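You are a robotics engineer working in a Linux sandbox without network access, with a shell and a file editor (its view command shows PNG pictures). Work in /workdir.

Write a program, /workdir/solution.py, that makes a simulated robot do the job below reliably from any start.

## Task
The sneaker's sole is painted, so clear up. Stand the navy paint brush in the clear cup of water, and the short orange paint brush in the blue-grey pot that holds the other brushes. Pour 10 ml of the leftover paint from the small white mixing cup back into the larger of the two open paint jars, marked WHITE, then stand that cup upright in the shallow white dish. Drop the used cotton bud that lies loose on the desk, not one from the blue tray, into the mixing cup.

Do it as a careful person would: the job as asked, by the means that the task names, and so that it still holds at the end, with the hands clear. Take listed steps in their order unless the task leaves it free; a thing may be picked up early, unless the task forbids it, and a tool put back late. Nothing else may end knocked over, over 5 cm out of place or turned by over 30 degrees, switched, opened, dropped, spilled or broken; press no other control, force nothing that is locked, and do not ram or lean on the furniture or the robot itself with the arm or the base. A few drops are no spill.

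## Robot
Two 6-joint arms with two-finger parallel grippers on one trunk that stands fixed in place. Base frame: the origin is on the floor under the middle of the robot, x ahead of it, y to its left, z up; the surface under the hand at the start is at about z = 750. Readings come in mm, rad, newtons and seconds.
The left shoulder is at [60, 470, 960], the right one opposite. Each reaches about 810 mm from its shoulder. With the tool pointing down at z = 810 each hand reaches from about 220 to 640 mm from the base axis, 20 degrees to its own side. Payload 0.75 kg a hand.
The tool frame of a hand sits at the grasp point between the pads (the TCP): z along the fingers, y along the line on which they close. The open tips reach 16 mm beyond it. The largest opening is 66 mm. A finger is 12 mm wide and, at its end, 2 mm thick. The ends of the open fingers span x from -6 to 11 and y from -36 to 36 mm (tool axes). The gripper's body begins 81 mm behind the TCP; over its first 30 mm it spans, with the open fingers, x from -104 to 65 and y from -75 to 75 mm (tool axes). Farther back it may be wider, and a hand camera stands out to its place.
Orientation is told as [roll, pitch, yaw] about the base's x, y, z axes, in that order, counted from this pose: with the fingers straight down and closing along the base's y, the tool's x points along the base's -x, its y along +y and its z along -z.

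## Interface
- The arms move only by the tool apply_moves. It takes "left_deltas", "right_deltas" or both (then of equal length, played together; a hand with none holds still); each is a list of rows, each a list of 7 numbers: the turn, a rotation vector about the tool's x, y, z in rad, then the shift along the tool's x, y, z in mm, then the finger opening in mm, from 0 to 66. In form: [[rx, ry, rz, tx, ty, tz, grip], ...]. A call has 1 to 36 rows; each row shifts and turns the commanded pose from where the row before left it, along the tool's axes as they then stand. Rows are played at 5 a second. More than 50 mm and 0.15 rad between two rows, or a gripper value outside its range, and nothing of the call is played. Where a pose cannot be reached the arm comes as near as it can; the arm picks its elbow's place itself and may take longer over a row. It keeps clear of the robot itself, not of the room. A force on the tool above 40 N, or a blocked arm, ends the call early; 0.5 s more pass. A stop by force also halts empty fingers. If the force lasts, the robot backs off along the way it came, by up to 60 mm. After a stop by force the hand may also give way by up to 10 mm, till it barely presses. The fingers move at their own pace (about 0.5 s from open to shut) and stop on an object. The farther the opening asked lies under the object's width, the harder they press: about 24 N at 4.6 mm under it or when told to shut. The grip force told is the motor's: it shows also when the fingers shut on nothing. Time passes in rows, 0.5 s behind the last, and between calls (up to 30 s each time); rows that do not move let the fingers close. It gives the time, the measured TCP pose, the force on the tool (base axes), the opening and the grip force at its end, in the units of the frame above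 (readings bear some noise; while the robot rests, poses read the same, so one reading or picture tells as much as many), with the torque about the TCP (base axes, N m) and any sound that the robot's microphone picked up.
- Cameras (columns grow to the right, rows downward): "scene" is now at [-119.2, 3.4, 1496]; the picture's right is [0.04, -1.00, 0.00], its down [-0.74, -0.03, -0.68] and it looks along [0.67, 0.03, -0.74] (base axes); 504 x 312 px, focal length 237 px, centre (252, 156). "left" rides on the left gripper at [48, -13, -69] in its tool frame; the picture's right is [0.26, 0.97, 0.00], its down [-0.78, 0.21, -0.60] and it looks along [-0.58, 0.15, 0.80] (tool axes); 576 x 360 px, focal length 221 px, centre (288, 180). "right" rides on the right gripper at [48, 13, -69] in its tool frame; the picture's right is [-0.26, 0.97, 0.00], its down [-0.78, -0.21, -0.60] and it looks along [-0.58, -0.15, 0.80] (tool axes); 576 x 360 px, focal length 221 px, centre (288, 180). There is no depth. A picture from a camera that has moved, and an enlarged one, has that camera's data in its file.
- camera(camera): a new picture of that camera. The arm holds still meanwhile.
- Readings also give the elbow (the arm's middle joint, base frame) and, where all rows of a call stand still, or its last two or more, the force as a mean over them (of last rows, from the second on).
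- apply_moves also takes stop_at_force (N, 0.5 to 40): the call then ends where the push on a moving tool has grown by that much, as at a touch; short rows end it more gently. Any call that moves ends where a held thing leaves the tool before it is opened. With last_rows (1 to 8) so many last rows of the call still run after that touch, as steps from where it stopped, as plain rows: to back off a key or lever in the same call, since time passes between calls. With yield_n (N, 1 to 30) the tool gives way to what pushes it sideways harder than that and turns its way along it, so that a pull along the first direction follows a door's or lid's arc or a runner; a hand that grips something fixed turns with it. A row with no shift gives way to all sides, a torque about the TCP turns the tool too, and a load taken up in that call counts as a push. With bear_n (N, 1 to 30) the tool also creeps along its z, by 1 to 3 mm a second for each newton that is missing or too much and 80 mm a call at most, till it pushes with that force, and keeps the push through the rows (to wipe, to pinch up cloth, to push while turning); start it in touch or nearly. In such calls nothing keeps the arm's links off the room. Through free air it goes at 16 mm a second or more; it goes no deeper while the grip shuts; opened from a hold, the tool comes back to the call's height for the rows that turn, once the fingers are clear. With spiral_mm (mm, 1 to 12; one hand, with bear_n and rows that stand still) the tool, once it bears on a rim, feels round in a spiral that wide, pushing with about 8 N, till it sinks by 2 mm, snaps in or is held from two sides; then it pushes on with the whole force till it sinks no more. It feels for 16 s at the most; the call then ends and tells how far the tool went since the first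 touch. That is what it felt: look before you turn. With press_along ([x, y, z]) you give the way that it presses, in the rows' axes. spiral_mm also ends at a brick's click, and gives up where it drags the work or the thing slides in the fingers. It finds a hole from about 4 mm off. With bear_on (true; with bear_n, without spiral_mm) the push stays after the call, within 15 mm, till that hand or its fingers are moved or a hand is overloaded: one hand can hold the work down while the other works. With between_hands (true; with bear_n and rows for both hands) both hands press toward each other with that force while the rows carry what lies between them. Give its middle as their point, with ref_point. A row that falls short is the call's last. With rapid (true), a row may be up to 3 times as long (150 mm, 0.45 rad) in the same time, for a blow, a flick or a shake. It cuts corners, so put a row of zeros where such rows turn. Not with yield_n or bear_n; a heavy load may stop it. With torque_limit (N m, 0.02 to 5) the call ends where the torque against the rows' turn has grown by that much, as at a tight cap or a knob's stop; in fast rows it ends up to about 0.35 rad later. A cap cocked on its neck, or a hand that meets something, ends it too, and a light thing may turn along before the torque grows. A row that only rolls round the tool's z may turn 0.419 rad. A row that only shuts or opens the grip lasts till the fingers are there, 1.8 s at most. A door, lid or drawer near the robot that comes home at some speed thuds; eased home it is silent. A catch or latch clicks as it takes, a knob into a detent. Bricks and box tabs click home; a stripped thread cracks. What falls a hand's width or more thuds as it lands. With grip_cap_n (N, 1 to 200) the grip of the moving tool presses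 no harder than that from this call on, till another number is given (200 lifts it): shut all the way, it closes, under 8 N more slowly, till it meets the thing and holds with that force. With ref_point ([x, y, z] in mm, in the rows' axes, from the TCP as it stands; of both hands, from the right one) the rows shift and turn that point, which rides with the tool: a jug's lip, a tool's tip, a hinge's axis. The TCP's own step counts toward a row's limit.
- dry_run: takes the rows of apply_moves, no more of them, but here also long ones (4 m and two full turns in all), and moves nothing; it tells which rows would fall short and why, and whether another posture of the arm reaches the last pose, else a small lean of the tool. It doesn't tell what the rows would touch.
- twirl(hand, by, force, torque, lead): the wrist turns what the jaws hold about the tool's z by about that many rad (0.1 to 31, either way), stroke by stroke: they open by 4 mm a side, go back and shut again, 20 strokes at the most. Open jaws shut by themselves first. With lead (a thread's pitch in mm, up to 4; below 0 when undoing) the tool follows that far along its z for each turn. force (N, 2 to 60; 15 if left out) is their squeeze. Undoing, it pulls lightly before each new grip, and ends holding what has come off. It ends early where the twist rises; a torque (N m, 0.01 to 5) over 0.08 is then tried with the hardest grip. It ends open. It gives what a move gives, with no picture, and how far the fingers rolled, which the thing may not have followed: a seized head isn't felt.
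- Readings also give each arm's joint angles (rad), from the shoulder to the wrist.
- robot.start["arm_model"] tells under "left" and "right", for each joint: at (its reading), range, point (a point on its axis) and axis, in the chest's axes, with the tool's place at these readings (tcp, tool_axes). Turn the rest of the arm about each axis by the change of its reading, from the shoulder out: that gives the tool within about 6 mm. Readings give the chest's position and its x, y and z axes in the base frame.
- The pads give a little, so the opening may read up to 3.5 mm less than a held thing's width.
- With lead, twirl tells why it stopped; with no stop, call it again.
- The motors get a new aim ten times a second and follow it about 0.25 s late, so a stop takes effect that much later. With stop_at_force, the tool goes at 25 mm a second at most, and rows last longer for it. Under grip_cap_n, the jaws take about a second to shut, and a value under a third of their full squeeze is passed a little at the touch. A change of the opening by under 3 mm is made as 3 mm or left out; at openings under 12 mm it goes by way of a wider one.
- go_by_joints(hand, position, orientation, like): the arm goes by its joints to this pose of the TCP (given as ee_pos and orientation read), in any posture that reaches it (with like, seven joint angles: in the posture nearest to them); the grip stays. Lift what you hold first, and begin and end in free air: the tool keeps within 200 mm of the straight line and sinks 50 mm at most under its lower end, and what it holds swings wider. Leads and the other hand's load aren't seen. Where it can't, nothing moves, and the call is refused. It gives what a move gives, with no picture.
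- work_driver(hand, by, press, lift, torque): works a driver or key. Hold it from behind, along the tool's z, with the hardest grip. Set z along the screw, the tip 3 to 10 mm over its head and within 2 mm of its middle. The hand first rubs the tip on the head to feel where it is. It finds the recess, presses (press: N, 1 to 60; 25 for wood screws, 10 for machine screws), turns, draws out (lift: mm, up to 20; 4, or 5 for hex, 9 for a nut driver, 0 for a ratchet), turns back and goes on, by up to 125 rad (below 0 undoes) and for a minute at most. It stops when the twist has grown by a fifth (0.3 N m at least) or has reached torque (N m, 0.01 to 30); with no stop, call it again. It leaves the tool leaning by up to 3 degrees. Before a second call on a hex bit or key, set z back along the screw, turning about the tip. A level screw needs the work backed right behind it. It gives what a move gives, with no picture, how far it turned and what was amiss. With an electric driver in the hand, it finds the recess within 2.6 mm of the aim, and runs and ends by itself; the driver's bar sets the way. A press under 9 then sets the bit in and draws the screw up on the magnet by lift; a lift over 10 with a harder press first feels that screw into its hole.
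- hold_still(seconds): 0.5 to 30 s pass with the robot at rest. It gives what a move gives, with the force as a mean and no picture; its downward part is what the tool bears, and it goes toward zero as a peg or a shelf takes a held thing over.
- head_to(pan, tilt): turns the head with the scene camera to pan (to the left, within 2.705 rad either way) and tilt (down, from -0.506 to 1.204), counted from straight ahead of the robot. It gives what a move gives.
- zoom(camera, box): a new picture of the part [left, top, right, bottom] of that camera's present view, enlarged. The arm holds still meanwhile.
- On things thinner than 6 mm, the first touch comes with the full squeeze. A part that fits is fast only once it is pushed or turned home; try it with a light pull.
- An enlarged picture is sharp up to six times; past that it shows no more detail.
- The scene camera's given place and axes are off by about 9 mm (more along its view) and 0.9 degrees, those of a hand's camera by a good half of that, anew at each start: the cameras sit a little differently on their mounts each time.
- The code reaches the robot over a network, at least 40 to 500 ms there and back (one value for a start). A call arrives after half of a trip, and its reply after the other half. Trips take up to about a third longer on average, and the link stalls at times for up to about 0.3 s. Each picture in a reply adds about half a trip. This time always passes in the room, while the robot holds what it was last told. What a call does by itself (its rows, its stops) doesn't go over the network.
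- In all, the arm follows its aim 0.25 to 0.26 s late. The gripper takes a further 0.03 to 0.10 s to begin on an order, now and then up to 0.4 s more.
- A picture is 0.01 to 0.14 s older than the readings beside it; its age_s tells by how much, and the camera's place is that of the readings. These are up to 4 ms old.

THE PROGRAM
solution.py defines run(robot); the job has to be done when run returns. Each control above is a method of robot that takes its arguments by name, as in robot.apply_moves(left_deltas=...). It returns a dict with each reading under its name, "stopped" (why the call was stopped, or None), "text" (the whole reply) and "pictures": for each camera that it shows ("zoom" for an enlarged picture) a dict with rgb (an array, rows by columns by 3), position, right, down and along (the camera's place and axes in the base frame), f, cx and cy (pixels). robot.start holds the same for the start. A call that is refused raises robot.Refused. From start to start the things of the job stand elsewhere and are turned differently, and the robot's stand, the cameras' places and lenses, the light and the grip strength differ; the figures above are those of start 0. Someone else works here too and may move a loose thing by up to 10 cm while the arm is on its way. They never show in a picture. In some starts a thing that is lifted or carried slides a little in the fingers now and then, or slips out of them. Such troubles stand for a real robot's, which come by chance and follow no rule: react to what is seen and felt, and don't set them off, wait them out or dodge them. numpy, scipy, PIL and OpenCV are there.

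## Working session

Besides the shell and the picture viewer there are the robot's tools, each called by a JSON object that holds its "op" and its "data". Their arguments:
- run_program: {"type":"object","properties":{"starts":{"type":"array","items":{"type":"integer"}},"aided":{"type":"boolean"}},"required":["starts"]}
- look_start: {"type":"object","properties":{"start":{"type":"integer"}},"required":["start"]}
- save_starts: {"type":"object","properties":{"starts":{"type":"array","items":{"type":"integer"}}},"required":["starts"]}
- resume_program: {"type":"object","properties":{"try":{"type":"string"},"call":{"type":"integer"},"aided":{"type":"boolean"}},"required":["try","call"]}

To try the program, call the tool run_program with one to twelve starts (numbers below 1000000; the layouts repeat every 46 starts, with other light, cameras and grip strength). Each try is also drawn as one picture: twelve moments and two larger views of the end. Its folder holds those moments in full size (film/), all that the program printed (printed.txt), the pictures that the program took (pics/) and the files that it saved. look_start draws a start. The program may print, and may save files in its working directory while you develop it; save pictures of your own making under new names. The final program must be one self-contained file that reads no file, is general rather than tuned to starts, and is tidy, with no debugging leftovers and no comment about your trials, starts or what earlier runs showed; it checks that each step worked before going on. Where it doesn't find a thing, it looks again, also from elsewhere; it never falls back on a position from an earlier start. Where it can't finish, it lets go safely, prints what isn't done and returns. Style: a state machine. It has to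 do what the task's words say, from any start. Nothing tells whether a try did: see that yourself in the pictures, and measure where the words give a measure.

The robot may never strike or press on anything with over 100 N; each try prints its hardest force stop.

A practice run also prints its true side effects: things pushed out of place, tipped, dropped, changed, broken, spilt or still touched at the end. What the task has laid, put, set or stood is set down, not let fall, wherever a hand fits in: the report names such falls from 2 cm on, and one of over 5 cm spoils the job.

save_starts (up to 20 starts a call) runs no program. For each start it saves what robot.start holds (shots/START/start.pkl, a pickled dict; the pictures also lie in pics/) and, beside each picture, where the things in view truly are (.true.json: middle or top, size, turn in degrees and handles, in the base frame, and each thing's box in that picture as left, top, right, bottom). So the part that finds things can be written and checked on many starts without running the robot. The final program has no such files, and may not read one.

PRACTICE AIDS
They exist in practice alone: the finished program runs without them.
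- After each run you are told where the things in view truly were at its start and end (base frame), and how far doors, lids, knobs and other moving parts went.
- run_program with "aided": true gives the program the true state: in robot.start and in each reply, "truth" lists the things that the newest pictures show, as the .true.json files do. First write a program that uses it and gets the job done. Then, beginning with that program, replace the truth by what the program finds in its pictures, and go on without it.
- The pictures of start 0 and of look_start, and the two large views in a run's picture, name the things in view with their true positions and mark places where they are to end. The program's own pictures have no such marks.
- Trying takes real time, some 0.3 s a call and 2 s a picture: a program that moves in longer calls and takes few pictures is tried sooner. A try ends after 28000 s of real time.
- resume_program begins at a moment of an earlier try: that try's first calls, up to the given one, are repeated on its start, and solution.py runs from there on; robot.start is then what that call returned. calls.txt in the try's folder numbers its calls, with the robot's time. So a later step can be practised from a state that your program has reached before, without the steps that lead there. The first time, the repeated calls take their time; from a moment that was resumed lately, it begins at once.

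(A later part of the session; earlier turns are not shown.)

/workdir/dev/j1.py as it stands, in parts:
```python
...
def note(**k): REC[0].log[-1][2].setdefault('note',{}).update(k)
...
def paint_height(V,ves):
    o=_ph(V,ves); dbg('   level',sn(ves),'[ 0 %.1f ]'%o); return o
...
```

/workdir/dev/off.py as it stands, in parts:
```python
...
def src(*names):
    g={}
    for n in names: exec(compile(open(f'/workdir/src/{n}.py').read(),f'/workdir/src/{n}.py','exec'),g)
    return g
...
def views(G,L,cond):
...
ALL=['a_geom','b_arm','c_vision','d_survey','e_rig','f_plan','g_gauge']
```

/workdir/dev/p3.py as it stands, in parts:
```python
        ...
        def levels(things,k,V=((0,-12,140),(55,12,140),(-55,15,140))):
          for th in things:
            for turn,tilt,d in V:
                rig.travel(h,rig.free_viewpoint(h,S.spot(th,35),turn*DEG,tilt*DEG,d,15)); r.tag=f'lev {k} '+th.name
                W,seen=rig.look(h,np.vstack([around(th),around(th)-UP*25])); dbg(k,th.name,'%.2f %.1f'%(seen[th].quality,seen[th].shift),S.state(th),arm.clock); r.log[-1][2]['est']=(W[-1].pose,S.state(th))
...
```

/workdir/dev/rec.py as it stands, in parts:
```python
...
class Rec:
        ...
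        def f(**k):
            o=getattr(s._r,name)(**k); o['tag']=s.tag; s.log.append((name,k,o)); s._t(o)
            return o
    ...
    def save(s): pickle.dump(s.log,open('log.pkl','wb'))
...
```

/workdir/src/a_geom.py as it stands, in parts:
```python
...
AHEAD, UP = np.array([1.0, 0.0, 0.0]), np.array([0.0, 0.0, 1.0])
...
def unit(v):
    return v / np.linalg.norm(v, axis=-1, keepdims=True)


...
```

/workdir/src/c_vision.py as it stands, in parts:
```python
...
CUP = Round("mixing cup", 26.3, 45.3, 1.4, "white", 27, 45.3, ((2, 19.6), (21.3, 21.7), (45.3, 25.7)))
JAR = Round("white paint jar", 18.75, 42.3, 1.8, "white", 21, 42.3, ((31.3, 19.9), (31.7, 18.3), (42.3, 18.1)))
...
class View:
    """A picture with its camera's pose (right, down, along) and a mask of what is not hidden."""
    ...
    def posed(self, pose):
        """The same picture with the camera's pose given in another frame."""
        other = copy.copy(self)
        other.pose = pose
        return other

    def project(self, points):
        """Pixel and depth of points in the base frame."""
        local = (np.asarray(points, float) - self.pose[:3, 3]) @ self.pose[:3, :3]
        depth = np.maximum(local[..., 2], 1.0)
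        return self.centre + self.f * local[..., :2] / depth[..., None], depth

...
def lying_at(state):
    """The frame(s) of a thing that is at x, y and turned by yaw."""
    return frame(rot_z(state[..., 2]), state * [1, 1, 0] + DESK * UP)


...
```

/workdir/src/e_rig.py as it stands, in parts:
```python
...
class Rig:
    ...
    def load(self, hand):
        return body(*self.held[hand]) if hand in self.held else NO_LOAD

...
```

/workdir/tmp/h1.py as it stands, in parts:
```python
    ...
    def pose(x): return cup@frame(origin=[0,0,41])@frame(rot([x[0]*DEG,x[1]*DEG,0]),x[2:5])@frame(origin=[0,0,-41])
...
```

```bash
cd /workdir && cat src/h_job.py; cat dev/j1.py dev/rec.py
```

```text
# ---------------------------------------------------------------------------- the job

DOSE = 10.0              # ml
TILT_PER_ML = 2.6 * DEG  # by which the cup is tipped further for more paint
TRIES = 8                # mishaps after which a chore is given up


class Job:
    """The state machine: each state is a method that gives the next one."""

    def __init__(self, robot):
        self.robot, self.rig = robot, Rig(robot)
        self.planner = Planner(self.rig)
        self.chores, self.undone = list(CHORES), []
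        self.on_desk = [*CAPS, POT, GLASS, NAVY, ORANGE, CUP, JAR, DISH]   # what the head looks for
        self.overview = None
        self.hints = {}              # thing: where it was last, if it has been looked for at all
        self.grasp, self.relaying = None, False
        self.way_out = None          # a hand and the pose by which it leaves a tight place
        self.doubtful = []           # vessels that have been found but not yet looked into
        self.refuted = []            # things and places where a close look did not show them
        self.levels = {}             # vessel: the height of its paint before any is poured
        self.tilts, self.poured = [], False
        self.mishaps = self.relays = 0

    def run(self):
        state = self.wake
        while state:
            try:
                state = state()
            except (Trouble, self.robot.Refused) as trouble:
                print(f"trouble: {trouble}")
                self.mishaps += 1
                state = self.recover if self.mishaps < 2 * TRIES else self.stop if self.rig.held else None
        for words in self.undone + [chore.words for chore in self.chores]:
            print(f"not done: {words}")

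    @property
    def survey(self):
        return self.rig.survey

    @property
    def chore(self):
        return self.chores[0]

    # -------- finding things

    def wake(self):
        for hand, arm in self.rig.arms.items():
            arm.go_afresh(PARKED[hand])
        self.robot.head_to(pan=0, tilt=0.95)
        self.rig.wide = View(self.robot.camera(camera="scene")["pictures"]["scene"])
        return self.look_over

    def look_over(self):
        """With the arms out of the way, the head finds whatever is not where it was."""
        rig, survey = self.rig, self.survey
        for hand in SIDE:
            rig.park(hand)
        shot, view = rig.head_view(WORK_AREA)
        lost = [thing for thing in self.on_desk if thing not in survey.marks
                or not trace(view, thing, lying_at(survey.state(thing)), 3.0).clear]
        for thing in lost:
            self.forget(thing)
        for pale in (False, True, False):   # what is found corrects the camera's pose for the next round
            for thing in lost:
                if (thing.colour == "white") == pale and thing not in survey.marks:
                    self.locate(view, thing, find(view, thing, WORK_AREA))
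            survey.absorb(shot, [view], lost)
        rig.clutter = clutter_columns(view)
        for thing in survey.marks:
            if isinstance(thing, Round):
                rig.clutter = outside(rig.clutter, survey.state(thing), thing.girth + 12)
        if POT in lost:
            rig.standing[POT] = ANY_BRUSHES
        self.overview = view
        return self.choose

    def forget(self, thing):
        if thing in self.survey.marks:
            self.hints[thing] = [self.survey.state(thing)[:2]]
            del self.survey.marks[thing]

    def locate(self, view, thing, candidates):
        """Marks a thing at the first of these places that shows it clearly and that no other thing takes."""
        others = [(self.survey.spot(other), other.girth) for other in self.survey.marks if isinstance(other, Round)]

        def refuted(candidate):
            return any(other is thing and np.linalg.norm(candidate[1] - state) < 25 for other, state in self.refuted)

        for score, state in sorted(candidates, key=refuted):
            free = all(np.linalg.norm(state[:2] - spot[:2]) > girth for spot, girth in others)
            if free and (thing is not BUD or score > 0.75) and trace(view, thing, lying_at(state), 4.0).clear:
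                self.survey.mark(thing, state)
                if thing not in CAPS:
                    self.rig.unseen = outside(self.rig.unseen, state, 150)
                if thing in (GLASS, CUP, JAR, DISH) and thing not in self.doubtful:
                    self.doubtful.append(thing)
                return True
        return False

    def calibrate(self, hand):
        spots = sorted((self.survey.spot(thing, 30) for thing in self.survey.marks),
                       key=lambda spot: np.linalg.norm(spot[:2] - [380, 150 * SIDE[hand]]))
        if len(spots) < 4:
            raise Trouble("the head makes out too little on the desk")
        self.rig.calibrate(hand, np.mean(spots[:4], 0))
        return self.look_over

    def examine(self, vessel):
        """Looks into a vessel from three sides, with the arm that will work there, and measures the cup's paint."""
        rig, views = self.rig, []
        hand = nearer_hand(self.survey.spot(POT if vessel is GLASS else JAR) if {POT, JAR} <= set(self.survey.marks)
                           else self.survey.spot(vessel))
        rig.arms[hand].grip = OPEN
        for turn, distance in ((0, 190), (-55, 140), (55, 140)):
            spot = self.survey.spot(vessel, vessel.height - 10)
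            rig.travel(hand, rig.viewpoint(hand, spot, turn * DEG, 15 * DEG, distance + 0.5 * (vessel.height - 45)))
            try:
                views.append(self.survey.around(vessel, rig.close_up(hand, vessel)[1]))
            except Trouble:
                continue
        if not views:
            self.refuted.append((vessel, self.survey.state(vessel)))
            self.forget(vessel)
            raise Trouble(f"what the head took for the {vessel.name} is something else, or gone")
        if vessel is CUP and not self.tilts:
            self.levels[CUP] = paint_height(views, CUP)
        return self.choose

    def search(self, thing):
        """Looks for a thing with the hands' cameras, all over the desk if need be.

        Where it is suspected they look from three sides, since the desk's glare may hide it from one.
        """
        rig, last = self.rig, self.hints.setdefault(thing, [])

        def closer(places):
            return [(middle[:2], 70, turn) for middle in places for turn in (0, 60, -60)]

        suspects = find(rig.mask_things(self.overview), thing, WORK_AREA)[:3]
        sweep = sorted(np.column_stack(combinations((280, 420, 560), range(-450, 451, 150))),
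                       key=lambda middle: np.linalg.norm(middle - (last or [WORK_AREA.middle])[0]))
        looks = closer([state for score, state in suspects if thing is not BUD or score > 0.65] + last)
        looks += [(middle, 115, 0) for middle in sweep]
        while looks:
            middle, half, turn = looks.pop(0)
            spot, area = np.r_[middle, DESK], Area(middle, (half, half))
            hand, turn = nearer_hand(spot), turn + (0, 20, -20)[self.mishaps % 3]
            rig.arms[hand].grip = OPEN
            try:
                pose = rig.viewpoint(hand, spot, turn * DEG, -10 * DEG, 165 + half)
            except Trouble:
                continue
            rig.travel(hand, pose)
            view = rig.mask_things(rig.look(hand, detail=area.corners(0))[-1 if thing is BUD else 0])
            candidates = find(view, thing, area)
            if self.locate(view, thing, candidates):
                return self.choose
            if half > 100 and thing is BUD:
                looks = closer([state for _, state in candidates[:1]]) + looks
        if thing is BUD and self.chore.thing is not BUD:
            return self.choose
        self.mishaps += TRIES // 3 + 1
        raise Trouble(f"the {thing.name} is nowhere to be seen")

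    def sticks_in(self, hand, vessel, thing, end):
        """Looks into a vessel, from several sides if need be; gives balls round the sticks of this kind in it."""
        rig = self.rig
        rig.arms[hand].grip = OPEN
        for turn, tilt in ((0, 0), (60, -15), (-60, -15), (30, 15)):
            spot = self.survey.spot(vessel, vessel.height)
            rig.travel(hand, rig.viewpoint(hand, spot, turn * DEG, tilt * DEG, 100 + 1.3 * vessel.height))
            whole, close = rig.close_up(hand, vessel, 2.2)
            desk = whole.desk_colour(Area(spot, (150, 150)))
            found = [balls for clarity, balls in leaning_sticks(self.survey.around(vessel, close), desk, vessel, thing, end)
                     if clarity > 0.45]
            if found:
                return np.vstack(found)
        return NO_LOAD

    def inspect_pot(self):
        self.rig.standing[POT] = self.sticks_in(nearer_hand(self.survey.spot(POT)), POT, OTHER_BRUSH, -1)
        return self.choose

    # -------- choosing and picking up

    def choose(self):
        rig = self.rig
        if not self.chores:
            return None
        if self.mishaps >= TRIES:
            return self.lay_down if rig.held else self.give_up
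        for hand in SIDE:
            if hand not in self.survey.tips:
                return partial(self.calibrate, hand)
        while self.doubtful and not rig.held:
            vessel = self.doubtful.pop()
            if vessel in self.survey.marks:
                return partial(self.examine, vessel)
        chore = self.chore
        pouring = chore.thing is CUP and not self.poured
        for thing in [chore.vessel] + [JAR] * pouring + [chore.thing] * (not rig.held):
            if thing not in self.survey.marks:
                return self.lay_down if rig.held else partial(self.search, thing)
        if POT in self.survey.marks and rig.standing[POT] is ANY_BRUSHES:
            if not rig.held:
                return self.inspect_pot
            if chore.vessel is POT:
                return self.lay_down
        if rig.held:
            return self.delivery()
        if BUD not in self.hints:
            return partial(self.search, BUD)
        if pouring and CUP not in self.levels:
            return partial(self.examine, CUP)
        if chore.thing is NAVY and BUD in self.survey.marks:
            self.planner.reserve(CHORES[-1])
        cost, self.grasp = min((self.planner.grasp(hand, chore, True, pouring) for hand in SIDE), key=lambda plan: plan[0])
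        self.relaying = False
        if cost > 14 + 10 * self.relays:
            least, grasp = min((self.planner.grasp(hand, chore, False, False) for hand in SIDE), key=lambda plan: plan[0])
            if cost - least > 10 and self.relays < 2:
                self.grasp, self.relaying = grasp, True
        if self.grasp is None:
            raise Trouble(f"no hand can take the {chore.thing.name} where it has to go")
        return self.pick

    def delivery(self):
        if self.relaying:
            return self.lay_down
        if isinstance(self.chore.thing, Stick):
            return self.insert
        return self.stand_cup if self.poured else self.pour

    def pick(self):
        rig, thing, grasp = self.rig, self.chore.thing, self.grasp
        hand, arm = grasp.hand, rig.arms[grasp.hand]

        def taking(height):
            return shifted(lying_at(self.survey.state(thing)) @ grasp.tool, height * UP)

        arm.grip, planned = OPEN, taking(APPROACH)
        rig.travel(hand, planned, within=3)
        rig.look(hand, thing)
        if gap(planned, taking(APPROACH))[0] > 10:
            self.mishaps += 1
            return self.choose
        self.way_out = hand, taking(APPROACH + 15)
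        arm.set_grip(grasp.opening)
        rig.slide(hand, taking(22), within=2.5)
        if isinstance(thing, Stick):
            rig.slide(hand, taking(7), 6)
            arm.touch_down()
            if abs(grasp.tool[2, 1]) > 0.1:   # the lower finger of a banked hand rises as it closes
                arm.set_grip(grasp.opening - 12)
                arm.touch_down()
            arm.set_grip(0, grip_cap_n=6)
            arm.set_grip(0, grip_cap_n=200)
        else:
            rig.slide(hand, taking(1), 6, within=2.5)
            arm.set_grip(0, grip_cap_n=10)
        rig.held[hand] = thing, grasp.hold
        tucked = PLATFORM_EDGE + 18 - place(lying_at(self.survey.state(thing)), hull(thing))[:, 0].min()
        self.forget(thing)
        if thing in self.on_desk:
            self.on_desk.remove(thing)
        if tucked > 0:
            self.way_out = hand, shifted(self.way_out[1], tucked * AHEAD)
            rig.slide(hand, shifted(rig.tool(hand), 14 * UP), 6)
            rig.slide(hand, shifted(rig.tool(hand), tucked * AHEAD), 6)
        self.leave()
        self.check_hold(rig.picture(hand)[1])
        return self.delivery()

    def leave(self):
        if self.way_out:
            (hand, pose), self.way_out = self.way_out, None
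            self.rig.slide(hand, pose, 9)

    def check_hold(self, view, head=None):
        """Makes sure that the thing is in the hand, and finds how it sits there; tells how far its foot has shifted.

        For a stick that takes the head's picture as well.
        """
        rig, hand = self.rig, self.grasp.hand
        (thing, hold), width = rig.held[hand], rig.arms[hand].width
        views = [view.posed(self.survey.mount(hand))]
        views[0].clear = np.ones_like(view.clear)
        if thing is not CUP:
            rig.mask_fingers(hand, views[0], width)
        if head:
            views.append(head.posed(np.linalg.inv(rig.tool(hand)) @ head.pose))
        clarity, found = fit_hold(views, thing, hold)
        if width < (40 if thing is CUP else 1.5):
            self.let_go(OPEN)
            raise Trouble(f"the {thing.name} is not in the hand")
        foot = np.zeros(3) if thing is CUP else thing.axis(self.grasp.end * thing.length / 2)
        shift = np.linalg.norm(place(found, foot) - place(hold, foot))
        watched = head and views[1].sees(place(found, thing.outline()[0])).mean() > 0.4
        if clarity < 0.4 or not (thing is CUP or watched and shift > 7):
            return 0.0
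        rig.held[hand] = thing, found
        return shift

    def let_go(self, opening):
        """Opens the fingers; the thing counts as lying on the desk till it is seen in its vessel."""
        hand = self.grasp.hand
        thing = self.rig.held.pop(hand)[0]
        if thing is not BUD:
            self.on_desk.append(thing)
        self.rig.arms[hand].set_grip(opening)

    # -------- delivering sticks

    def watch(self, vessel, thing):
        """The head's picture of a vessel and of the stick over it; the vessel must not be gone."""
        spot = self.survey.spot(vessel)
        view = self.rig.head_view(Area(spot, (60, 60)), vessel.height + 0.7 * thing.length)[1]
        seen = trace(view, vessel, lying_at(self.survey.state(vessel)), 5.0)
        if seen.shown > 0.4 and seen.quality < 0.55:
            raise Trouble(f"the {vessel.name} does not show where it was")
< truncated lines 325-344 >
...(1.0)
        self.way_out = hand, shifted(low, -55 * low[:3, 2])
        self.leave()
        if chore.thing is NAVY:
            top = heading(bearing(-(low @ hold)[:3, 0]))
            rig.standing[GLASS] = rod(5 * UP - 23 * top, 171 * UP + 87 * top, 12)
        return self.verify_stick

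    def verify_stick(self):
        rig, chore = self.rig, self.chore
        found = self.sticks_in(self.grasp.hand, chore.vessel, chore.thing, self.grasp.end)
        if not len(found):
            raise Trouble(f"the {chore.thing.name} does not show in the {chore.vessel.name}")
        rig.standing[chore.vessel] = np.vstack([found, rig.standing[POT]]) if chore.vessel is POT else found
        return self.next_chore

    # -------- pouring

    def approach(self, vessel, plan):
        """Brings the cup to where its hand sees the vessel over the lip; gives the direction and that pose."""
        rig, hand = self.rig, self.grasp.hand
        way = plan(hand, rig.held[hand][1])[1]
        if way is None:
            raise Trouble(f"the cup cannot be brought to the {vessel.name}")
        yaw, ready = way
        self.leave()
        rig.travel(hand, upright(ready) @ np.linalg.inv(rig.held[hand][1]))
        self.way_out = hand, rig.tool(hand)
        self.check_hold(rig.picture(hand)[1])
        self.carry([ready], 12, 4)
        return yaw, ready, self.look_past_cup(vessel)

    def look_past_cup(self, vessel):
        whole, close = self.rig.close_up(self.grasp.hand, vessel, 4.0)
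        self.check_hold(whole)
        return self.survey.around(vessel, close)

    def carry(self, cups, step, within=None, slack=0.25 * DEG):
        """Moves the held cup through these poses."""
        rig, hand = self.rig, self.grasp.hand
        tools = [rig.tool(hand), *(np.array(cups) @ np.linalg.inv(rig.held[hand][1]))]
        path = [q for start, end in itertools.pairwise(tools) for q in rig.straight(hand, start, end)]
        rig.arms[hand].follow(paced(hand, path, step), slack)
        if within:
            rig.arms[hand].settle(path[-1], within)

    def cup_tilt(self):
        hand = self.grasp.hand
        return np.arccos((self.rig.tool(hand) @ self.rig.held[hand][1])[2, 2])

    def pour(self):
        """Tips the cup over the jar to a tilt at which just the rest should stay in it, and measures the dose."""
        rig, hand = self.rig, self.grasp.hand
        if not self.tilts:
            self.tilts.append(dosing_tilt(self.levels[CUP]))
        wanted = self.tilts[-1]
        yaw, ready, view = self.approach(JAR, self.planner.pour)
        if JAR not in self.levels:
            self.levels[JAR] = paint_height([view], JAR)

        def arc(tilt, back=0.0):
            return tipped(JAR, self.survey.spot(JAR), yaw, tilt, back)

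        tilts = np.linspace(READY, wanted - 1.5 * DEG, 9)
        self.carry([arc(tilts[0], 30), arc(tilts[2], 20)], 12, 3)
        self.look_past_cup(JAR)
        self.carry([arc(tilts[2])], 8, 3)
        self.carry([arc(tilt) for tilt in tilts[3:]], 10)
        for _ in range(3):
            self.check_hold(rig.picture(hand)[1])
            if self.cup_tilt() > wanted - 0.7 * DEG:
                break
            self.carry([arc(wanted)], 10, slack=0.6 * DEG)
        rig.arms[hand].rest(5)
        self.carry([*map(arc, tilts[-2::-1]), ready], 14, 4)
        level = paint_height([self.look_past_cup(JAR)], JAR)
        dose = JAR.volume(self.levels[JAR], level)
        if dose < 0.93 * DOSE and level < JAR.height - 4 and len(self.tilts) < 4:
            self.tilts.append(wanted + TILT_PER_ML * min(DOSE - dose, 2.5))
            return self.pour
        if abs(dose - DOSE) > 0.2 * DOSE:
            self.undone.append(f"pour {DOSE:.0f} ml of paint back; the jar seems to have got {dose:.0f} ml")
        self.poured, self.mishaps = True, 0
        self.leave()
        return self.stand_cup

    def stand_cup(self):
        rig, hand = self.rig, self.grasp.hand
        yaw = self.approach(DISH, self.planner.setting)[0]
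        spot = self.survey.spot(DISH)
        self.carry([frame(rot_z(yaw), spot + 50 * UP)], 12, 3)
        self.way_out = hand, rig.tool(hand)
        self.check_hold(rig.picture(hand)[1])
        self.carry([frame(rot_z(yaw), spot + 20 * UP)], 8, 2)
        toe = place(np.linalg.inv(rig.held[hand][1]), finger_corners(52, 1))[:, 2].min()
        self.carry([frame(rot_z(yaw), spot + max(DISH.bore[0][0] - 0.5, DISH.height + 5 - toe) * UP)], 4)
        self.let_go(59)
        rig.slide(hand, shifted(rig.tool(hand), 12 * UP), 6)
        rig.arms[hand].grip = OPEN
        self.survey.mark(CUP_IN_DISH, self.survey.state(DISH))
        self.way_out = hand, shifted(rig.tool(hand), 45 * UP)
        self.leave()
        return self.verify_cup

    def verify_cup(self):
        """Sees, from several sides if need be, that the cup stands in the dish."""
        rig, hand, survey = self.rig, self.grasp.hand, self.survey
        spot, floor = survey.spot(DISH), DISH.bore[0][0]
        for turn in (0, 60, -60):
            rig.travel(hand, rig.viewpoint(hand, spot + 40 * UP, turn * DEG, 3 * DEG, 150))
            view = rig.look(hand, detail=spot + hull(CUP_IN_DISH) * [1.3, 1.3, 1.1])[1]
            cup = trace(view, CUP_IN_DISH, lying_at(survey.state(DISH)), 8.0)
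            view.hide(survey.spot(CUP_IN_DISH, floor) + hull(CUP), 1)
            if cup.clear and trace(view, DISH, lying_at(survey.state(DISH)), 5.0).clear:
                break
        else:
            del survey.marks[CUP_IN_DISH]
            raise Trouble("the cup does not show in the dish")
        del survey.marks[DISH]
        self.on_desk[self.on_desk.index(DISH)] = CUP_IN_DISH
        return self.next_chore

    # -------- going on

    def lay_down(self):
        """Lays the thing on a free place of the desk, from where it is easier to take."""
        rig, hand = self.rig, self.grasp.hand
        thing, hold = rig.held[hand]
        state = self.planner.laying(self.grasp, self.chore, hold)[1]
        if state is None:
            raise Trouble(f"there is no place to lay the {thing.name} down")
        low = lying_at(state) @ np.linalg.inv(hold)
        rig.travel(hand, shifted(low, APPROACH * UP), within=4)
        rig.look(hand)
        self.way_out = hand, shifted(low, (APPROACH + 15) * UP)
        rig.slide(hand, shifted(low, 12 * UP), 8, within=3)
        rig.slide(hand, shifted(low, (thing is not CUP) * 2 * UP), 4)
        self.let_go(self.grasp.opening)
        self.survey.mark(thing, state)
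        self.relays += 1
        self.leave()
        return self.look_over

    def stop(self):
        """Lowers what is still in the hand as far as there is room, lets go of it and draws back."""
        rig, hand = self.rig, self.grasp.hand
        start, obstacles, load = rig.tool(hand), rig.obstacles(), rig.load(hand)
        low = start
        while rig.clearance(hand, rig.joints(hand, low), obstacles, load=load) > 5 \
                and (place(low, load[:, :3])[:, 2] - load[:, 3]).min() > DESK + 3:
            low = shifted(low, -4 * UP)
        try:
            rig.slide(hand, low, 8)
        finally:
            self.let_go(self.grasp.opening)
        rig.slide(hand, start)

    def next_chore(self):
        thing = self.chores.pop(0).thing
        if thing in self.on_desk and thing not in self.survey.marks:
            self.on_desk.remove(thing)
        self.rig.shunned.clear()
        self.mishaps = self.relays = 0
        return self.look_over

    def give_up(self):
        self.undone.append(self.chore.words)
        if self.chore.thing is CUP:   # the bud must not end in paint that is still to go back
            self.undone.append(self.chores.pop().words)
        return self.next_chore

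    def recover(self):
        """Gets clear, sees whether the thing is still in the hand, and takes stock of the desk."""
        rig = self.rig
        rig.shunned += [rig.tool(hand) for hand in SIDE if not rig.is_parked(hand)]
        self.leave()
        for hand in list(rig.held):
            self.check_hold(rig.picture(hand)[1])
        if self.chores and self.chore.thing is BUD:
            self.forget(BUD)
        return self.look_over


def dosing_tilt(level):
    """The tilt at which nearly the dose has run out of a cup that was filled to this height."""
    return (73 + 3.1 * (21.3 - level)) * DEG


def nearer_hand(spot):
    return "left" if spot[1] > 0 else "right"


def run(robot):
    Job(robot).run()


LOG=open('dbg.txt','w')
def dbg(*a): print(*a,file=LOG,flush=True)
TN={'mixing cup':'mixing cup','cup in the dish':'mixing cup','white paint jar':'white paint jar','white dish':'white paint dish','cup of water':'rinsing cup','brush pot':'brush pot','navy brush':'navy paint brush','orange brush':'short orange paint brush','cotton bud':'cotton bud'}
def sn(t): return t.name.split()[-1 if t in(CUP,JAR,DISH,GLASS,POT,BUD) else 0] if t is not CUP_IN_DISH else 'cupd'
def wrap(cls,name,after=None):
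    f=getattr(cls,name)
    def g(self,*a,**k):
        R=REC[0]; old=R.tag; R.tag=(old+'/' if old else '')+name+(':'+sn(JOB[0].chores[0].thing) if not old and JOB[0].chores else '')
        if not old and name!='choose': dbg('== %s t=%.0f call %d'%(R.tag,max(x.clock for x in JOB[0].rig.arms.values()),len(R.log)),*[getattr(x,'name',x) for x in a])
        try:
            o=f(self,*a,**k)
            if after: after(self,o,*a,**k)
            return o
        except Exception as e:
            if not old: dbg('   !!',repr(e)[:300])
            raise
        finally: R.tag=old
    g.__name__=name; setattr(cls,name,g)
REC=[None]; JOB=[None]
def note(**k): REC[0].log[-1][2].setdefault('note',{}).update(k)
def snapshot(rig): S=rig.survey; return dict(marks={t.name:S.state(t).copy() for t in S.marks},held={h:(t.name,H) for h,(t,H) in rig.held.items()},tools={h:rig.tool(h) for h in SIDE},mounts={h:S.mount(h) for h in SIDE},widths={h:a.width for h,a in rig.arms.items()},standing={v.name:b for v,b in rig.standing.items()})
_abs=Survey.absorb
def absorb(S,shot,V,things,reach=4.,target=None):
    p0=S.camera(shot)[0]; s0=S.state(target).copy() if target else None; seen=_abs(S,shot,V,things,reach,target); rig=JOB[0].rig
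    if 'look' in REC[0].tag.split('/')[-1:] and shot.hand!='head':
        P=[e for e in REC[0].log if e[2].get('pictures')][-len(V):]
        for e,v in zip(P,V): e[2]['note']=dict(snapshot(rig),pose=v.pose,clear=np.packbits(v.clear))
        dbg('   look',shot.hand[0],'%.0fmm'%gap(p0,V[0].pose)[0],' '.join('%s%s %.2f/%.1f'%('*'*(t is target),sn(t),s.quality,s.shown) for t,s in seen.items() if t is target or s.shown>.3 and not s.clear),'+%d'%sum(s.clear for t,s in seen.items() if t is not target),(S.state(target)-s0)[:2].round(1) if target else '')
    return seen
Survey.absorb=absorb
def a_head(rig,o,*a,**k): note(**snapshot(rig),pose=o[1].pose,mosaic=dict(rgb=o[1].rgb,f=o[1].f,centre=o[1].centre),clear=np.packbits(o[1].clear))
def a_pic(rig,o,hand): note(**snapshot(rig),pose=rig.tool(hand)@rig.survey.mount(hand))
def a_over(job,o):
    S=job.survey; T=REC[0].truth
    dbg('   '+' '.join('%s %s'%(sn(t),(S.state(t)[:2]-(T[TN[t.name]]['centre'][:2] if T.get(TN.get(t.name)) else 0)).round().astype(int) if t in S.marks else 'MISSING') for t in job.on_desk if t not in CAPS or t not in S.marks))
_fit=fit_hold
def fit_hold(views,thing,hold):
    c,h=_fit(views,thing,hold); D=h@np.linalg.inv(hold); a=JOB[0].rig.arms[JOB[0].grasp.hand]; dbg('   hold%d %.2f'%(len(views),c),(rotvec(D[:3,:3])/DEG).round(1),D[:3,3].round(1),'width',a.width,'tilt %.1f'%(np.arccos((JOB[0].rig.tool(a.hand)@h)[2,2])/DEG) if thing is CUP else '',*([('true',(place(np.linalg.inv(JOB[0].rig.tool(a.hand)),REC[0].truth[TN[thing.name]]['centre'])-place(hold,[0,0,22.6 if thing is CUP else thing.level])).round().tolist())] if REC[0].truth else [])); return c,h
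_ls=leaning_sticks
def leaning_sticks(*a):
    F=_ls(*a); dbg('   sticks',' '.join('%.2f%s'%(c,b[-1,:3].round()) for c,b in F)); return F
_ph=paint_height
def paint_height(V,ves):
    o=_ph(V,ves); dbg('   level',sn(ves),'[ 0 %.1f ]'%o); return o
_fb=find_bud
def find_bud(v,a):
    F=_fb(v,a); dbg('   buds',' '.join('%.2f%s'%(c,s[:2].round()) for c,s in F)); return F
_vol=Round.volume
def vol(s,a,b): o=_vol(s,a,b); dbg('   DOSE %.1f'%o); return o
Round.volume=vol
_rt=Rig.route
def route(s,*a):
    t=time.process_time(); o=_rt(s,*a); t=time.process_time()-t
    if t>2: dbg('   route %.1fs'%t,len(o))
    return o
Rig.route=route
def a_watch(job,v,ves,th): s=trace(v,ves,lying_at(job.survey.state(ves)),5.); dbg('   watch %.2f/%.1f/%.1f'%(s.quality,s.shown,s.shift))
def a_choose(job,o):
    g=job.grasp
    if getattr(o,'__name__','')=='pick': dbg('   grasp',g.hand,'relay' if job.relaying else '','tilt %.0f bank %.0f skew %.0f'%(-np.degrees(np.arcsin(g.tool[2,0])),np.degrees(np.arcsin(g.tool[2,1])),np.degrees(np.arctan((g.opening-AJAR)/10))),g.end)
def toez(arm): return min(place(JOB[0].rig.tool(arm.hand),[[x,y*(arm.width/2+2),16] for x in(-5.5,8.3) for y in(-1,1)])[:,2])-DESK
def a_shut(arm,o,opening=0,**k):
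    if opening==0 and k.get('grip_cap_n')!=6: dbg('   shut: width',arm.width,'force',arm.force,'toe z %.1f'%(min(place(JOB[0].rig.tool(arm.hand),[[x,y,16] for x in(-5.5,8.3) for y in(-2,2)])[:,2])-DESK))
for n in 'wake look_over calibrate search inspect_pot choose pick insert verify_stick verify_cup examine stop pour stand_cup lay_down recover give_up watch'.split(): wrap(Job,n,{'look_over':a_over,'choose':a_choose,'watch':a_watch,'pour':lambda j,o:dbg('   tilts',np.array(j.tilts)/DEG)}.get(n))
wrap(Rig,'look'); wrap(Rig,'head_view',a_head); wrap(Rig,'picture',a_pic); wrap(Arm,'set_grip',a_shut); wrap(Arm,'touch_down',lambda arm,o:dbg('   touch %.1f'%toez(arm)))
_t=Rec._t
def t2(s,o):
    job=JOB[0]
    for t in o.get('truth') or []:
        old=s.truth.get(t['name']); held=[TN[x.name] for x,_ in job.rig.held.values()] if job else []
        if old and t['name'] not in held and t['name'] in TN.values() and np.linalg.norm(np.subtract(old['centre'],t['centre']))>8 and 'clock' in o or old and 'clock' not in o and t['name'] not in held and t['name'] in TN.values() and np.linalg.norm(np.subtract(old['centre'],t['centre']))>8:
            dbg('   MOVED',len(s.log),t['name'],old['centre'],t['centre'],'t',o.get('clock'))
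    _t(s,o)
Rec._t=t2
def run(robot):
    r=REC[0]=Rec(robot); job=JOB[0]=Job(r)
    try: job.run()
    finally: r.save()
import pickle, time
class Rec:
    def __init__(s,robot):
        s._r=robot; s.start=robot.start; s.Refused=robot.Refused; s.log=[('start',{},robot.start)]; s.tag=''; s.truth={}
        s._t(robot.start)
    def _t(s,o):
        for t in o.get('truth') or []: s.truth[t['name']]=t
    def __getattr__(s,name):
        def f(**k):
            o=getattr(s._r,name)(**k); o['tag']=s.tag; s.log.append((name,k,o)); s._t(o)
            return o
        return f
    def save(s): pickle.dump(s.log,open('log.pkl','wb'))
np.set_printoptions(precision=2,suppress=True,linewidth=200)
```

```bash
cd /workdir && sed -n '/def watch/,/def verify_stick/p' src/h_job.py; awk 'length>120{print FILENAME": "FNR": "length}' src/*.py; which pyflakes ruff pylint flake8 2>/dev/null; ls runs | tail -8; ls runs/023_start25
```

```text
    def watch(self, vessel, thing):
        """The head's picture of a vessel and of the stick over it; the vessel must not be gone."""
        spot = self.survey.spot(vessel)
        view = self.rig.head_view(Area(spot, (60, 60)), vessel.height + 0.7 * thing.length)[1]
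        seen = trace(view, vessel, lying_at(self.survey.state(vessel)), 5.0)
        if seen.shown > 0.4 and seen.quality < 0.55:
            raise Trouble(f"the {vessel.name} does not show where it was")
        return view

    def insert(self):
        rig, chore, hand = self.rig, self.chore, self.grasp.hand
        for _ in range(4):
            hold = rig.held[hand][1]
            poses = self.planner.insertion(hand, chore, hold, self.grasp.end)[1]
            if poses is None:
                return self.lay_down
            over, low = poses
            rig.travel(hand, over, within=4)
            if not self.check_hold(rig.look(hand)[0], self.watch(chore.vessel, chore.thing)):
                break
        else:
            raise Trouble(f"the {chore.thing.name} keeps shifting in the fingers")
        self.way_out = hand, over
        rig.slide(hand, low, 8, within=4)
        self.watch(chore.vessel, chore.thing)
        self.let_go(AJAR + 8)
        rig.arms[hand].rest(1.0)
        self.way_out = hand, shifted(low, -55 * low[:3, 2])
        self.leave()
        if chore.thing is NAVY:
            top = heading(bearing(-(low @ hold)[:3, 0]))
            rig.standing[GLASS] = rod(5 * UP - 23 * top, 171 * UP + 87 * top, 12)
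        return self.verify_stick

    def verify_stick(self):
src/a_geom.py: 149: 123
src/c_vision.py: 287: 123
src/c_vision.py: 288: 124
src/e_rig.py: 39: 129
src/e_rig.py: 63: 123
src/e_rig.py: 293: 125
src/e_rig.py: 299: 130
src/e_rig.py: 315: 122
src/e_rig.py: 341: 123
src/e_rig.py: 384: 123
src/f_plan.py: 45: 131
src/f_plan.py: 75: 126
src/f_plan.py: 89: 127
src/f_plan.py: 133: 123
src/f_plan.py: 135: 126
src/f_plan.py: 144: 124
src/f_plan.py: 161: 124
src/h_job.py: 178: 124
src/h_job.py: 221: 123
src/h_job.py: 224: 122
022_start23
022_start24
023_start22
023_start25
023_start26
023_start27
023_start28
023_start29
calls.txt
dbg.txt
film
film.png
log.pkl
pics
printed.txt
solution.py
```

```bash
cd /workdir && cat dev/off.py; cat py; ls tmp | tr '\n' ' '; grep -n "level\|DOSE\|^==" runs/023_start25/dbg.txt
```

```text
# offline helpers
import sys,pickle,glob; sys.path.insert(0,'/workdir/dev')
import vz
from vz import load,pics,mont
import numpy as np, cv2
np.set_printoptions(precision=2,suppress=True,linewidth=200)
def truth(L,first=True):
    T={}
    for n,k,o in L:
        for t in o.get('truth') or []:
            if not first or t['name'] not in T: T[t['name']]=t
    return T
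def mosaic(P):
    T=[p for p in P if p['tag']=='tile'][:6]
    m=dict(T[0]); m['rgb']=np.vstack([np.hstack([p['rgb'] for p in T[j*3:j*3+3]]) for j in range(2)]); return m
def src(*names):
    g={}
    for n in names: exec(compile(open(f'/workdir/src/{n}.py').read(),f'/workdir/src/{n}.py','exec'),g)
    return g
TN={'mixing cup':'mixing cup','white paint jar':'white paint jar','white dish':'white paint dish','cup of water':'rinsing cup','brush pot':'brush pot','yellow jar':'yellow paint jar','red jar':'red paint jar','green jar':'green jar cap','navy brush':'navy paint brush','orange brush':'short orange paint brush','cotton bud':'cotton bud'}
def tstate(T,name):
    if TN[name] not in T:
        o={'yellow jar':[484,346],'red jar':[547,366],'green jar':[610,378]}.get(name)
        return None if o is None else np.r_[np.array(o)+np.array(T['brush pot']['centre'][:2])-[505,-225],0]
    t=T[TN[name]]; return np.r_[t['centre'][:2],np.radians(t['yaw']) if t['size'][0]>2*t['size'][1] else 0]
def hview(G,S,p,h,opening=66):
    v=G['View'](p); m=v.posed(S.mount(h))
    for sd in(1,-1): m.hide(G['finger_corners'](opening,sd),1.5 if h in S.tips else 6)
    return v
def readq(G,st,h):
    from scipy.spatial.transform import Rotation
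    return G['inverse'](h,G['frame'](Rotation.from_euler("xyz", st[h + "_orientation"]).as_matrix() @ G['rot_y'](np.pi),st[h+'_ee_pos']))
def draw(G,S,v,shot=None,k=1):
    im=cv2.resize(v.rgb,None,fx=k,fy=k,interpolation=cv2.INTER_CUBIC); m=cv2.resize(v.clear,None,fx=k,fy=k,interpolation=0)==0
    im[...,2][m]=im[...,2][m]//2+60
    used={tuple(s) for s,t in shot.traces} if shot else set()
    for th,sl in S.marks.items():
        uv,z=v.project(G['place'](G['lying_at'](S.x[sl]),th.outline()[0]))
        for u,d in zip(uv,z):
            if d>5 and abs(u).max()<5000: cv2.circle(im,tuple(np.round((u*k-.5)*16).astype(int)),12,(0,220,0) if tuple(sl) in used else (255,0,0),-1,cv2.LINE_AA,4)
    return im

def views(G,L,cond):
    out=[]
    for i,(n,k,o) in enumerate(L):
        N=o.get('note')
        if N and o.get('pictures') and cond(o['tag'],n,k):
            p=dict(next(iter(o['pictures'].values())))
            if 'mosaic' in N: m=N['mosaic']; p.update(rgb=m['rgb'],f=m['f'],cx=m['centre'][0],cy=m['centre'][1])
            v=G['View'](p); v.pose=N['pose']; v.note=N; v.tag=o['tag']; v.i=i; v.cam=k['camera']; v.zoom=n=='zoom'; v.truth={t['name']:t for t in o.get('truth') or []}
            if 'clear' in N: v.clear=np.unpackbits(N['clear'])[:v.clear.size].reshape(v.clear.shape)
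            out.append(v)
    return out
def lab(v,s=None,size=None):
    im=v.rgb.copy() if hasattr(v,'rgb') else v.copy()
    if size: k=min(size[0]/im.shape[1],size[1]/im.shape[0]); im=cv2.resize(im,None,fx=k,fy=k,interpolation=cv2.INTER_AREA)
    cv2.putText(im,s if s is not None else f'{v.i} {v.tag[:22]}',(4,14),0,.5,(255,0,0),1); return im
ALL=['a_geom','b_arm','c_vision','d_survey','e_rig','f_plan','g_gauge']
#!/bin/bash
cd /workdir; PYTHONPATH=$PYTHONPATH:/workdir/dev exec python "$@"
004_start0.res 004_start0_left.jit 004_start0_left.png 004_start0_right.jit 004_start0_right.png 004_start17.res 004_start17_left.jit 004_start17_left.png 004_start17_right.jit 004_start17_right.png a.png b.png b1.py b2.py ba.py bd0.py bd1.py bd2.py bf.py bl.py budlooks.pkl buds.pkl c.png c1.py c_new.py cv.py d1.py dq_004_start0_left.png dq_004_start0_right.png dq_004_start17_left.png dq_004_start17_right.png e.py e1.py e2.py e3.py e4.py ed1.py g4.py h1.py h2.py hb2.py hd.py hd2.py head0.pkl head1.pkl head2.pkl head3.pkl head4.pkl head5.pkl heads.pkl j7.py j8.py jarviews.pkl l1.py l2.py l3.py lag.py lay.py lev_008_start1.png lev_008_start2.png lev_008_start3.png lev_009_start2.png ln.py m.png mont.py o.txt o1.txt o17.txt o2.txt o3.txt of.py p1.py p2.py p3.py pl.py pl2.py ps.py q.py r1.py r2.py rt.py rt2.py s1.py s2.py s3.py s8.py s8b.py s8c.py sm.sh t.py t2.py t3.py t4.py t5.py t6.py tb.py td.py tips_008_start1_left.pkl tips_008_start2_left.pkl tips_008_start3_left.pkl tips_010_start0_left.pkl tips_010_start0_right.pkl tips_010_start2_left.pkl tips_010_start2_right.pkl tips_013_start0_left.pkl tips_013_start0_right.pkl tips_013_start1_left.pkl tips_013_start1_right.pkl tips_013_start3_left.pkl tips_013_start3_right.pkl tp.py tr.py tt.py v1.py v2.py v3.py v4.py v5.py v6.py v7.py v8.py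 v9.py w1.py w10.py w11.py w12.py w13.py w14.py w2.py w3.py w4.py w5.py w6.py w7.py w8.py w9.py 1:== wake:navy t=0 call 1
2:== look_over:navy t=4 call 5
4:== calibrate:navy t=4 call 11 left
5:== look_over:navy t=34 call 23
7:== calibrate:navy t=42 call 31 right
8:== look_over:navy t=66 call 43
10:== examine:navy t=73 call 51 white dish
14:== examine:navy t=91 call 63 white paint jar
18:== examine:navy t=109 call 75 mixing cup
22:   level cup [ 0 21.3 ]
23:== examine:navy t=126 call 87 cup of water
27:== inspect_pot:navy t=147 call 101
30:== search:navy t=152 call 105 cotton bud
35:== pick:navy t=166 call 111
40:== insert:navy t=192 call 130
46:== verify_stick:navy t=211 call 139
49:== look_over:orange t=217 call 143
52:== pick:orange t=223 call 151
58:== insert:orange t=251 call 168
64:== verify_stick:orange t=271 call 177
67:== look_over:cup t=279 call 181
70:== pick:cup t=284 call 189
74:== pour:cup t=307 call 203
78:   level jar [ 0 26.5 ]
85:   level jar [ 0 36.6 ]
86:   DOSE 11.6
88:== stand_cup:cup t=354 call 227
93:== verify_cup:cup t=380 call 242
95:== look_over:bud t=386 call 246
98:== pick:bud t=390 call 254
103:== insert:bud t=420 call 270
109:== verify_stick:bud t=435 call 279
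114:== look_over t=444 call 287
```

```bash
cd /workdir && cat > tmp/lv1.py <<'E'
from off import *
import glob,os
G=src(*ALL); globals().update({k:G[k] for k in ('JAR','CUP','lying_at','paint_height','unit','UP','Trouble')})
D={}
for r in sorted(glob.glob('runs/02[0-3]_start*')):
    r=os.path.basename(r)
    try: L=load(r)
    except Exception as e: continue
    V=views(G,L,lambda t,n,k:n=='zoom' and k['camera']!='scene' and (t.startswith('examine') or t.startswith('pour')))
    out=[]
    for v in V:
        M=v.note['marks']
        for ves in (JAR,CUP):
            if ves.name not in M: continue
            if v.tag.startswith('pour') and ves is CUP: continue
            w=v.posed(np.linalg.inv(lying_at(M[ves.name]))@v.pose)
            px=w.project([0,0,ves.height/2])[0]
            if np.abs(px-[288,180]).max()<90:
                out.append((ves.name,v.tag.split(':')[0],v.i,dict(rgb=w.rgb,f=w.f,centre=w.centre,pose=w.pose,clear=w.clear)))
    D[r]=out
pickle.dump(D,open('tmp/levels.pkl','wb'))
print({k:len(v) for k,v in D.items()})
E
./py tmp/lv1.py
cat > tmp/lv2.py <<'E'
from off import *
G=src(*ALL); globals().update({k:G[k] for k in ('JAR','CUP','lying_at','paint_height','unit','UP','Trouble','View')})
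D=pickle.load(open('tmp/levels.pkl','rb'))
def mk(d):
    v=View(dict(rgb=d['rgb'],f=d['f'],cx=d['centre'][0],cy=d['centre'][1],right=d['pose'][:3,0],down=d['pose'][:3,1],along=d['pose'][:3,2],position=d['pose'][:3,3])); v.clear=d['clear']; return v
def ph(V,ves):
    try: return paint_height(V,ves)
    except Trouble: return np.nan
def el(v,ves): return np.degrees(np.arcsin(unit(v.pose[:3,3]-ves.height*UP)[2]))
if __name__=='__main__':
  for r,O in D.items():
    E=[mk(d) for n,t,i,d in O if n==JAR.name and t=='examine']; P=[mk(d) for n,t,i,d in O if n==JAR.name and t=='pour']
    print(r[:3],r[9:],'ex',' '.join('%.1f(%.0f)'%(ph([v],JAR),el(v,JAR)) for v in E),'= %.1f'%(ph(E,JAR) if E else 0),'| pour',' '.join('%.1f(%.0f)'%(ph([v],JAR),el(v,JAR)) for v in P))
E
./py tmp/lv2.py
```

```text
{'020_start10': 9, '020_start11': 12, '020_start3': 15, '020_start7': 9, '020_start8': 9, '020_start9': 12, '021_start13': 12, '021_start14': 12, '021_start15': 9, '021_start16': 12, '021_start17': 12, '021_start18': 15, '022_start19': 9, '022_start20': 12, '022_start21': 12, '022_start22': 6, '022_start23': 12, '022_start24': 12, '023_start22': 9, '023_start25': 9, '023_start26': 15, '023_start27': 15, '023_start28': 9, '023_start29': 12}
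020 10 ex 28.2(55) 31.9(54) 27.8(53) = 28.8 | pour 28.1(45) 36.7(60) 38.7(45)
020 11 ex 29.3(58) 29.3(57) 29.2(55) = 29.3 | pour 28.7(40) 33.8(54) 37.8(38) 37.8(39) 36.9(54) 39.2(39)
020 3 ex 28.9(58) 29.2(57) 29.9(57) = 29.2 | pour 28.5(47) 37.2(63) 37.1(46) 37.2(47) 26.1(64) 37.8(47) 37.7(48) 26.5(65) 39.2(47)
020 7 ex 29.1(56) 35.6(57) 28.5(56) = 28.6 | pour 28.9(38) 36.1(52) 39.2(37)
020 8 ex 28.9(57) 38.1(58) 31.9(55) = 31.9 | pour 28.4(43) 37.2(58) 38.3(43)
020 9 ex 28.9(57) 32.1(55) 31.9(54) = 31.9 | pour 27.7(44) 34.3(60) 36.6(44) 36.8(45) 38.7(61) 38.4(44)
021 13 ex 27.9(57) 31.9(55) 28.2(54) = 28.7 | pour 28.4(46) 34.8(61) 36.2(45) 36.9(45) 37.8(61) 38.8(45)
021 14 ex 31.9(58) 31.8(56) 32.2(55) = 31.9 | pour 29.3(44) 32.8(59) 37.3(44) 37.5(44) 36.6(61) 39.2(44)
021 15 ex 28.5(57) 31.9(54) 28.8(52) = 28.9 | pour 28.6(44) 35.0(61) 37.8(45)
021 16 ex 31.9(60) 29.3(60) 28.9(58) = 29.3 | pour 28.3(47) 36.2(64) 36.4(47) 36.5(48) 37.5(63) 37.2(47)
021 17 ex 28.5(58) 32.0(56) 28.5(54) = 31.9 | pour 29.2(42) 35.3(57) 37.3(41) 37.2(42) 35.9(57) 38.5(42)
021 18 ex 28.5(59) 32.3(58) 28.7(55) = 28.7 | pour 29.4(39) 27.0(53) 37.9(40) 37.8(39) 36.5(54) 37.9(40) 38.1(41) 37.3(56) 39.2(41)
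022 19 ex 37.3(56) 29.5(54) 36.8(54) = 29.6 | pour 28.2(46) 36.7(61) 37.0(45)
022 20 ex 27.7(58) 28.9(58) 24.8(57) = 28.3 | pour 28.8(46) 34.8(62) 36.8(46) 36.8(46) 25.9(63) 38.9(45)
022 21 ex 28.5(56) 32.0(55) 28.4(53) = 29.0 | pour 28.9(33) nan(45) 37.2(34) 37.3(34) 37.7(46) 37.6(34)
022 22 ex 29.7(59) 31.9(55) 28.3(54) = 29.3 | pour 
022 23 ex 28.5(58) 34.2(57) 28.0(55) = 28.5 | pour 28.7(40) 35.6(56) 36.4(41) 35.9(40) 36.3(54) 38.0(39)
022 24 ex 28.9(58) 31.9(57) 29.0(56) = 28.9 | pour 28.5(39) 34.4(54) 36.7(40) 36.8(40) 34.2(54) 37.4(39)
023 22 ex 29.2(57) 32.2(56) 28.3(54) = 29.3 | pour 29.5(45) 37.5(61) 38.5(45)
023 25 ex 29.0(57) 28.2(56) 28.5(56) = 28.4 | pour 26.5(46) 37.6(62) 36.6(46)
023 26 ex 29.0(57) 31.9(57) 28.5(57) = 28.9 | pour 29.4(37) 28.0(51) 37.2(37) 37.2(37) 35.9(52) 37.7(37) 37.7(38) 37.7(53) 38.2(36)
023 27 ex 30.1(56) 29.3(56) 32.1(55) = 29.5 | pour 29.0(46) 35.1(60) 36.8(42) 36.7(40) 36.1(54) 36.8(39) 36.7(40) 36.7(54) 38.1(39)
023 28 ex 29.3(56) 29.5(55) 29.4(54) = 29.4 | pour 27.5(42) 34.2(57) 36.3(41)
023 29 ex 29.0(57) 35.3(57) 29.0(55) = 29.1 | pour 28.6(47) 36.9(63) 36.7(45) 36.8(46) 36.3(63) 37.2(45)
```

```bash
cd /workdir && cat > tmp/lv3.py <<'E'
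from lv2 import *
import sys
ims=[]
for r in sys.argv[1:]:
    O=[(t,mk(d)) for n,t,i,d in D[r] if n==JAR.name]
    for t,v in [O[0],O[1],O[3],O[-1]]:
        c=v.project([0,0,38])[0].astype(int); s=int(v.f*26/np.linalg.norm(v.pose[:3,3]-[0,0,40]))
        im=cv2.getRectSubPix(v.rgb,(2*s,2*s),tuple(map(float,c)))
        im=cv2.resize(im,(380,380),interpolation=cv2.INTER_CUBIC).astype(float)
        lo,hi=np.percentile(im[90:290,90:290],[2,99.5]); lo=max(lo,hi-90); im=np.clip((im-lo)/(hi-lo)*255,0,255).astype(np.uint8)
        ims.append(lab(im,'%s %s %.1f'%(r[9:],t,ph([v],JAR))))
from PIL import Image
Image.fromarray(np.vstack([np.hstack(ims[i:i+4]) for i in range(0,len(ims),4)])).save('tmp/a.png')
E
PYTHONPATH=tmp ./py tmp/lv3.py 023_start25 023_start28 021_start14
```

```text
Traceback (most recent call last):
  File "/workdir/tmp/lv3.py", line 1, in <module>
    from lv2 import *
  File "/workdir/tmp/lv2.py", line 1, in <module>
    from off import *
  File "/workdir/dev/off.py", line 3, in <module>
    import vz
  File "/workdir/dev/vz.py", line 1, in <module>
    import numpy as np, cv2, pickle
ModuleNotFoundError: No module named 'cv2'
```

View /workdir/tmp/a.png

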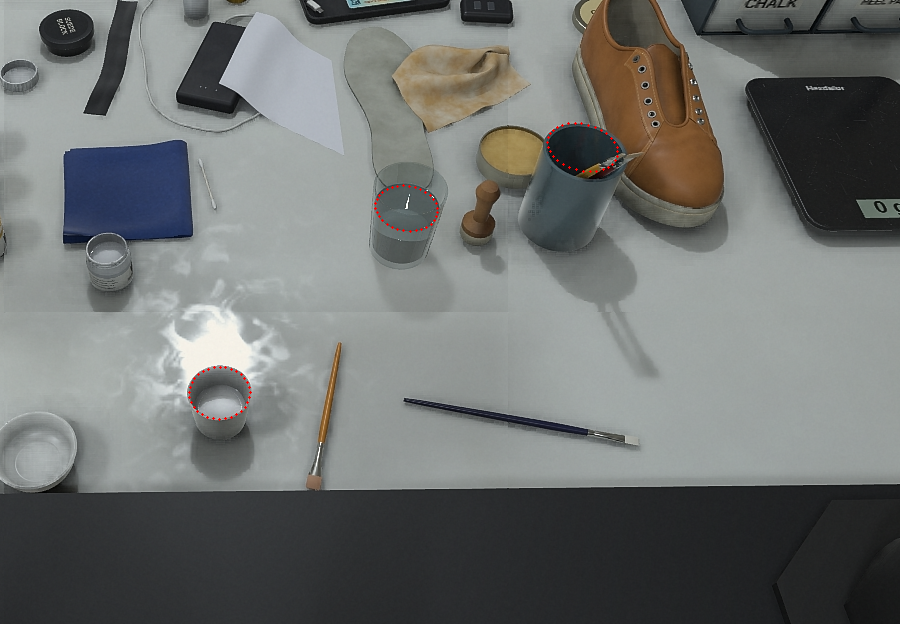

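```bash
cd /workdir && ./py tmp/lv3.py 023_start25 023_start28 021_start14
```

```text
(no output)
```

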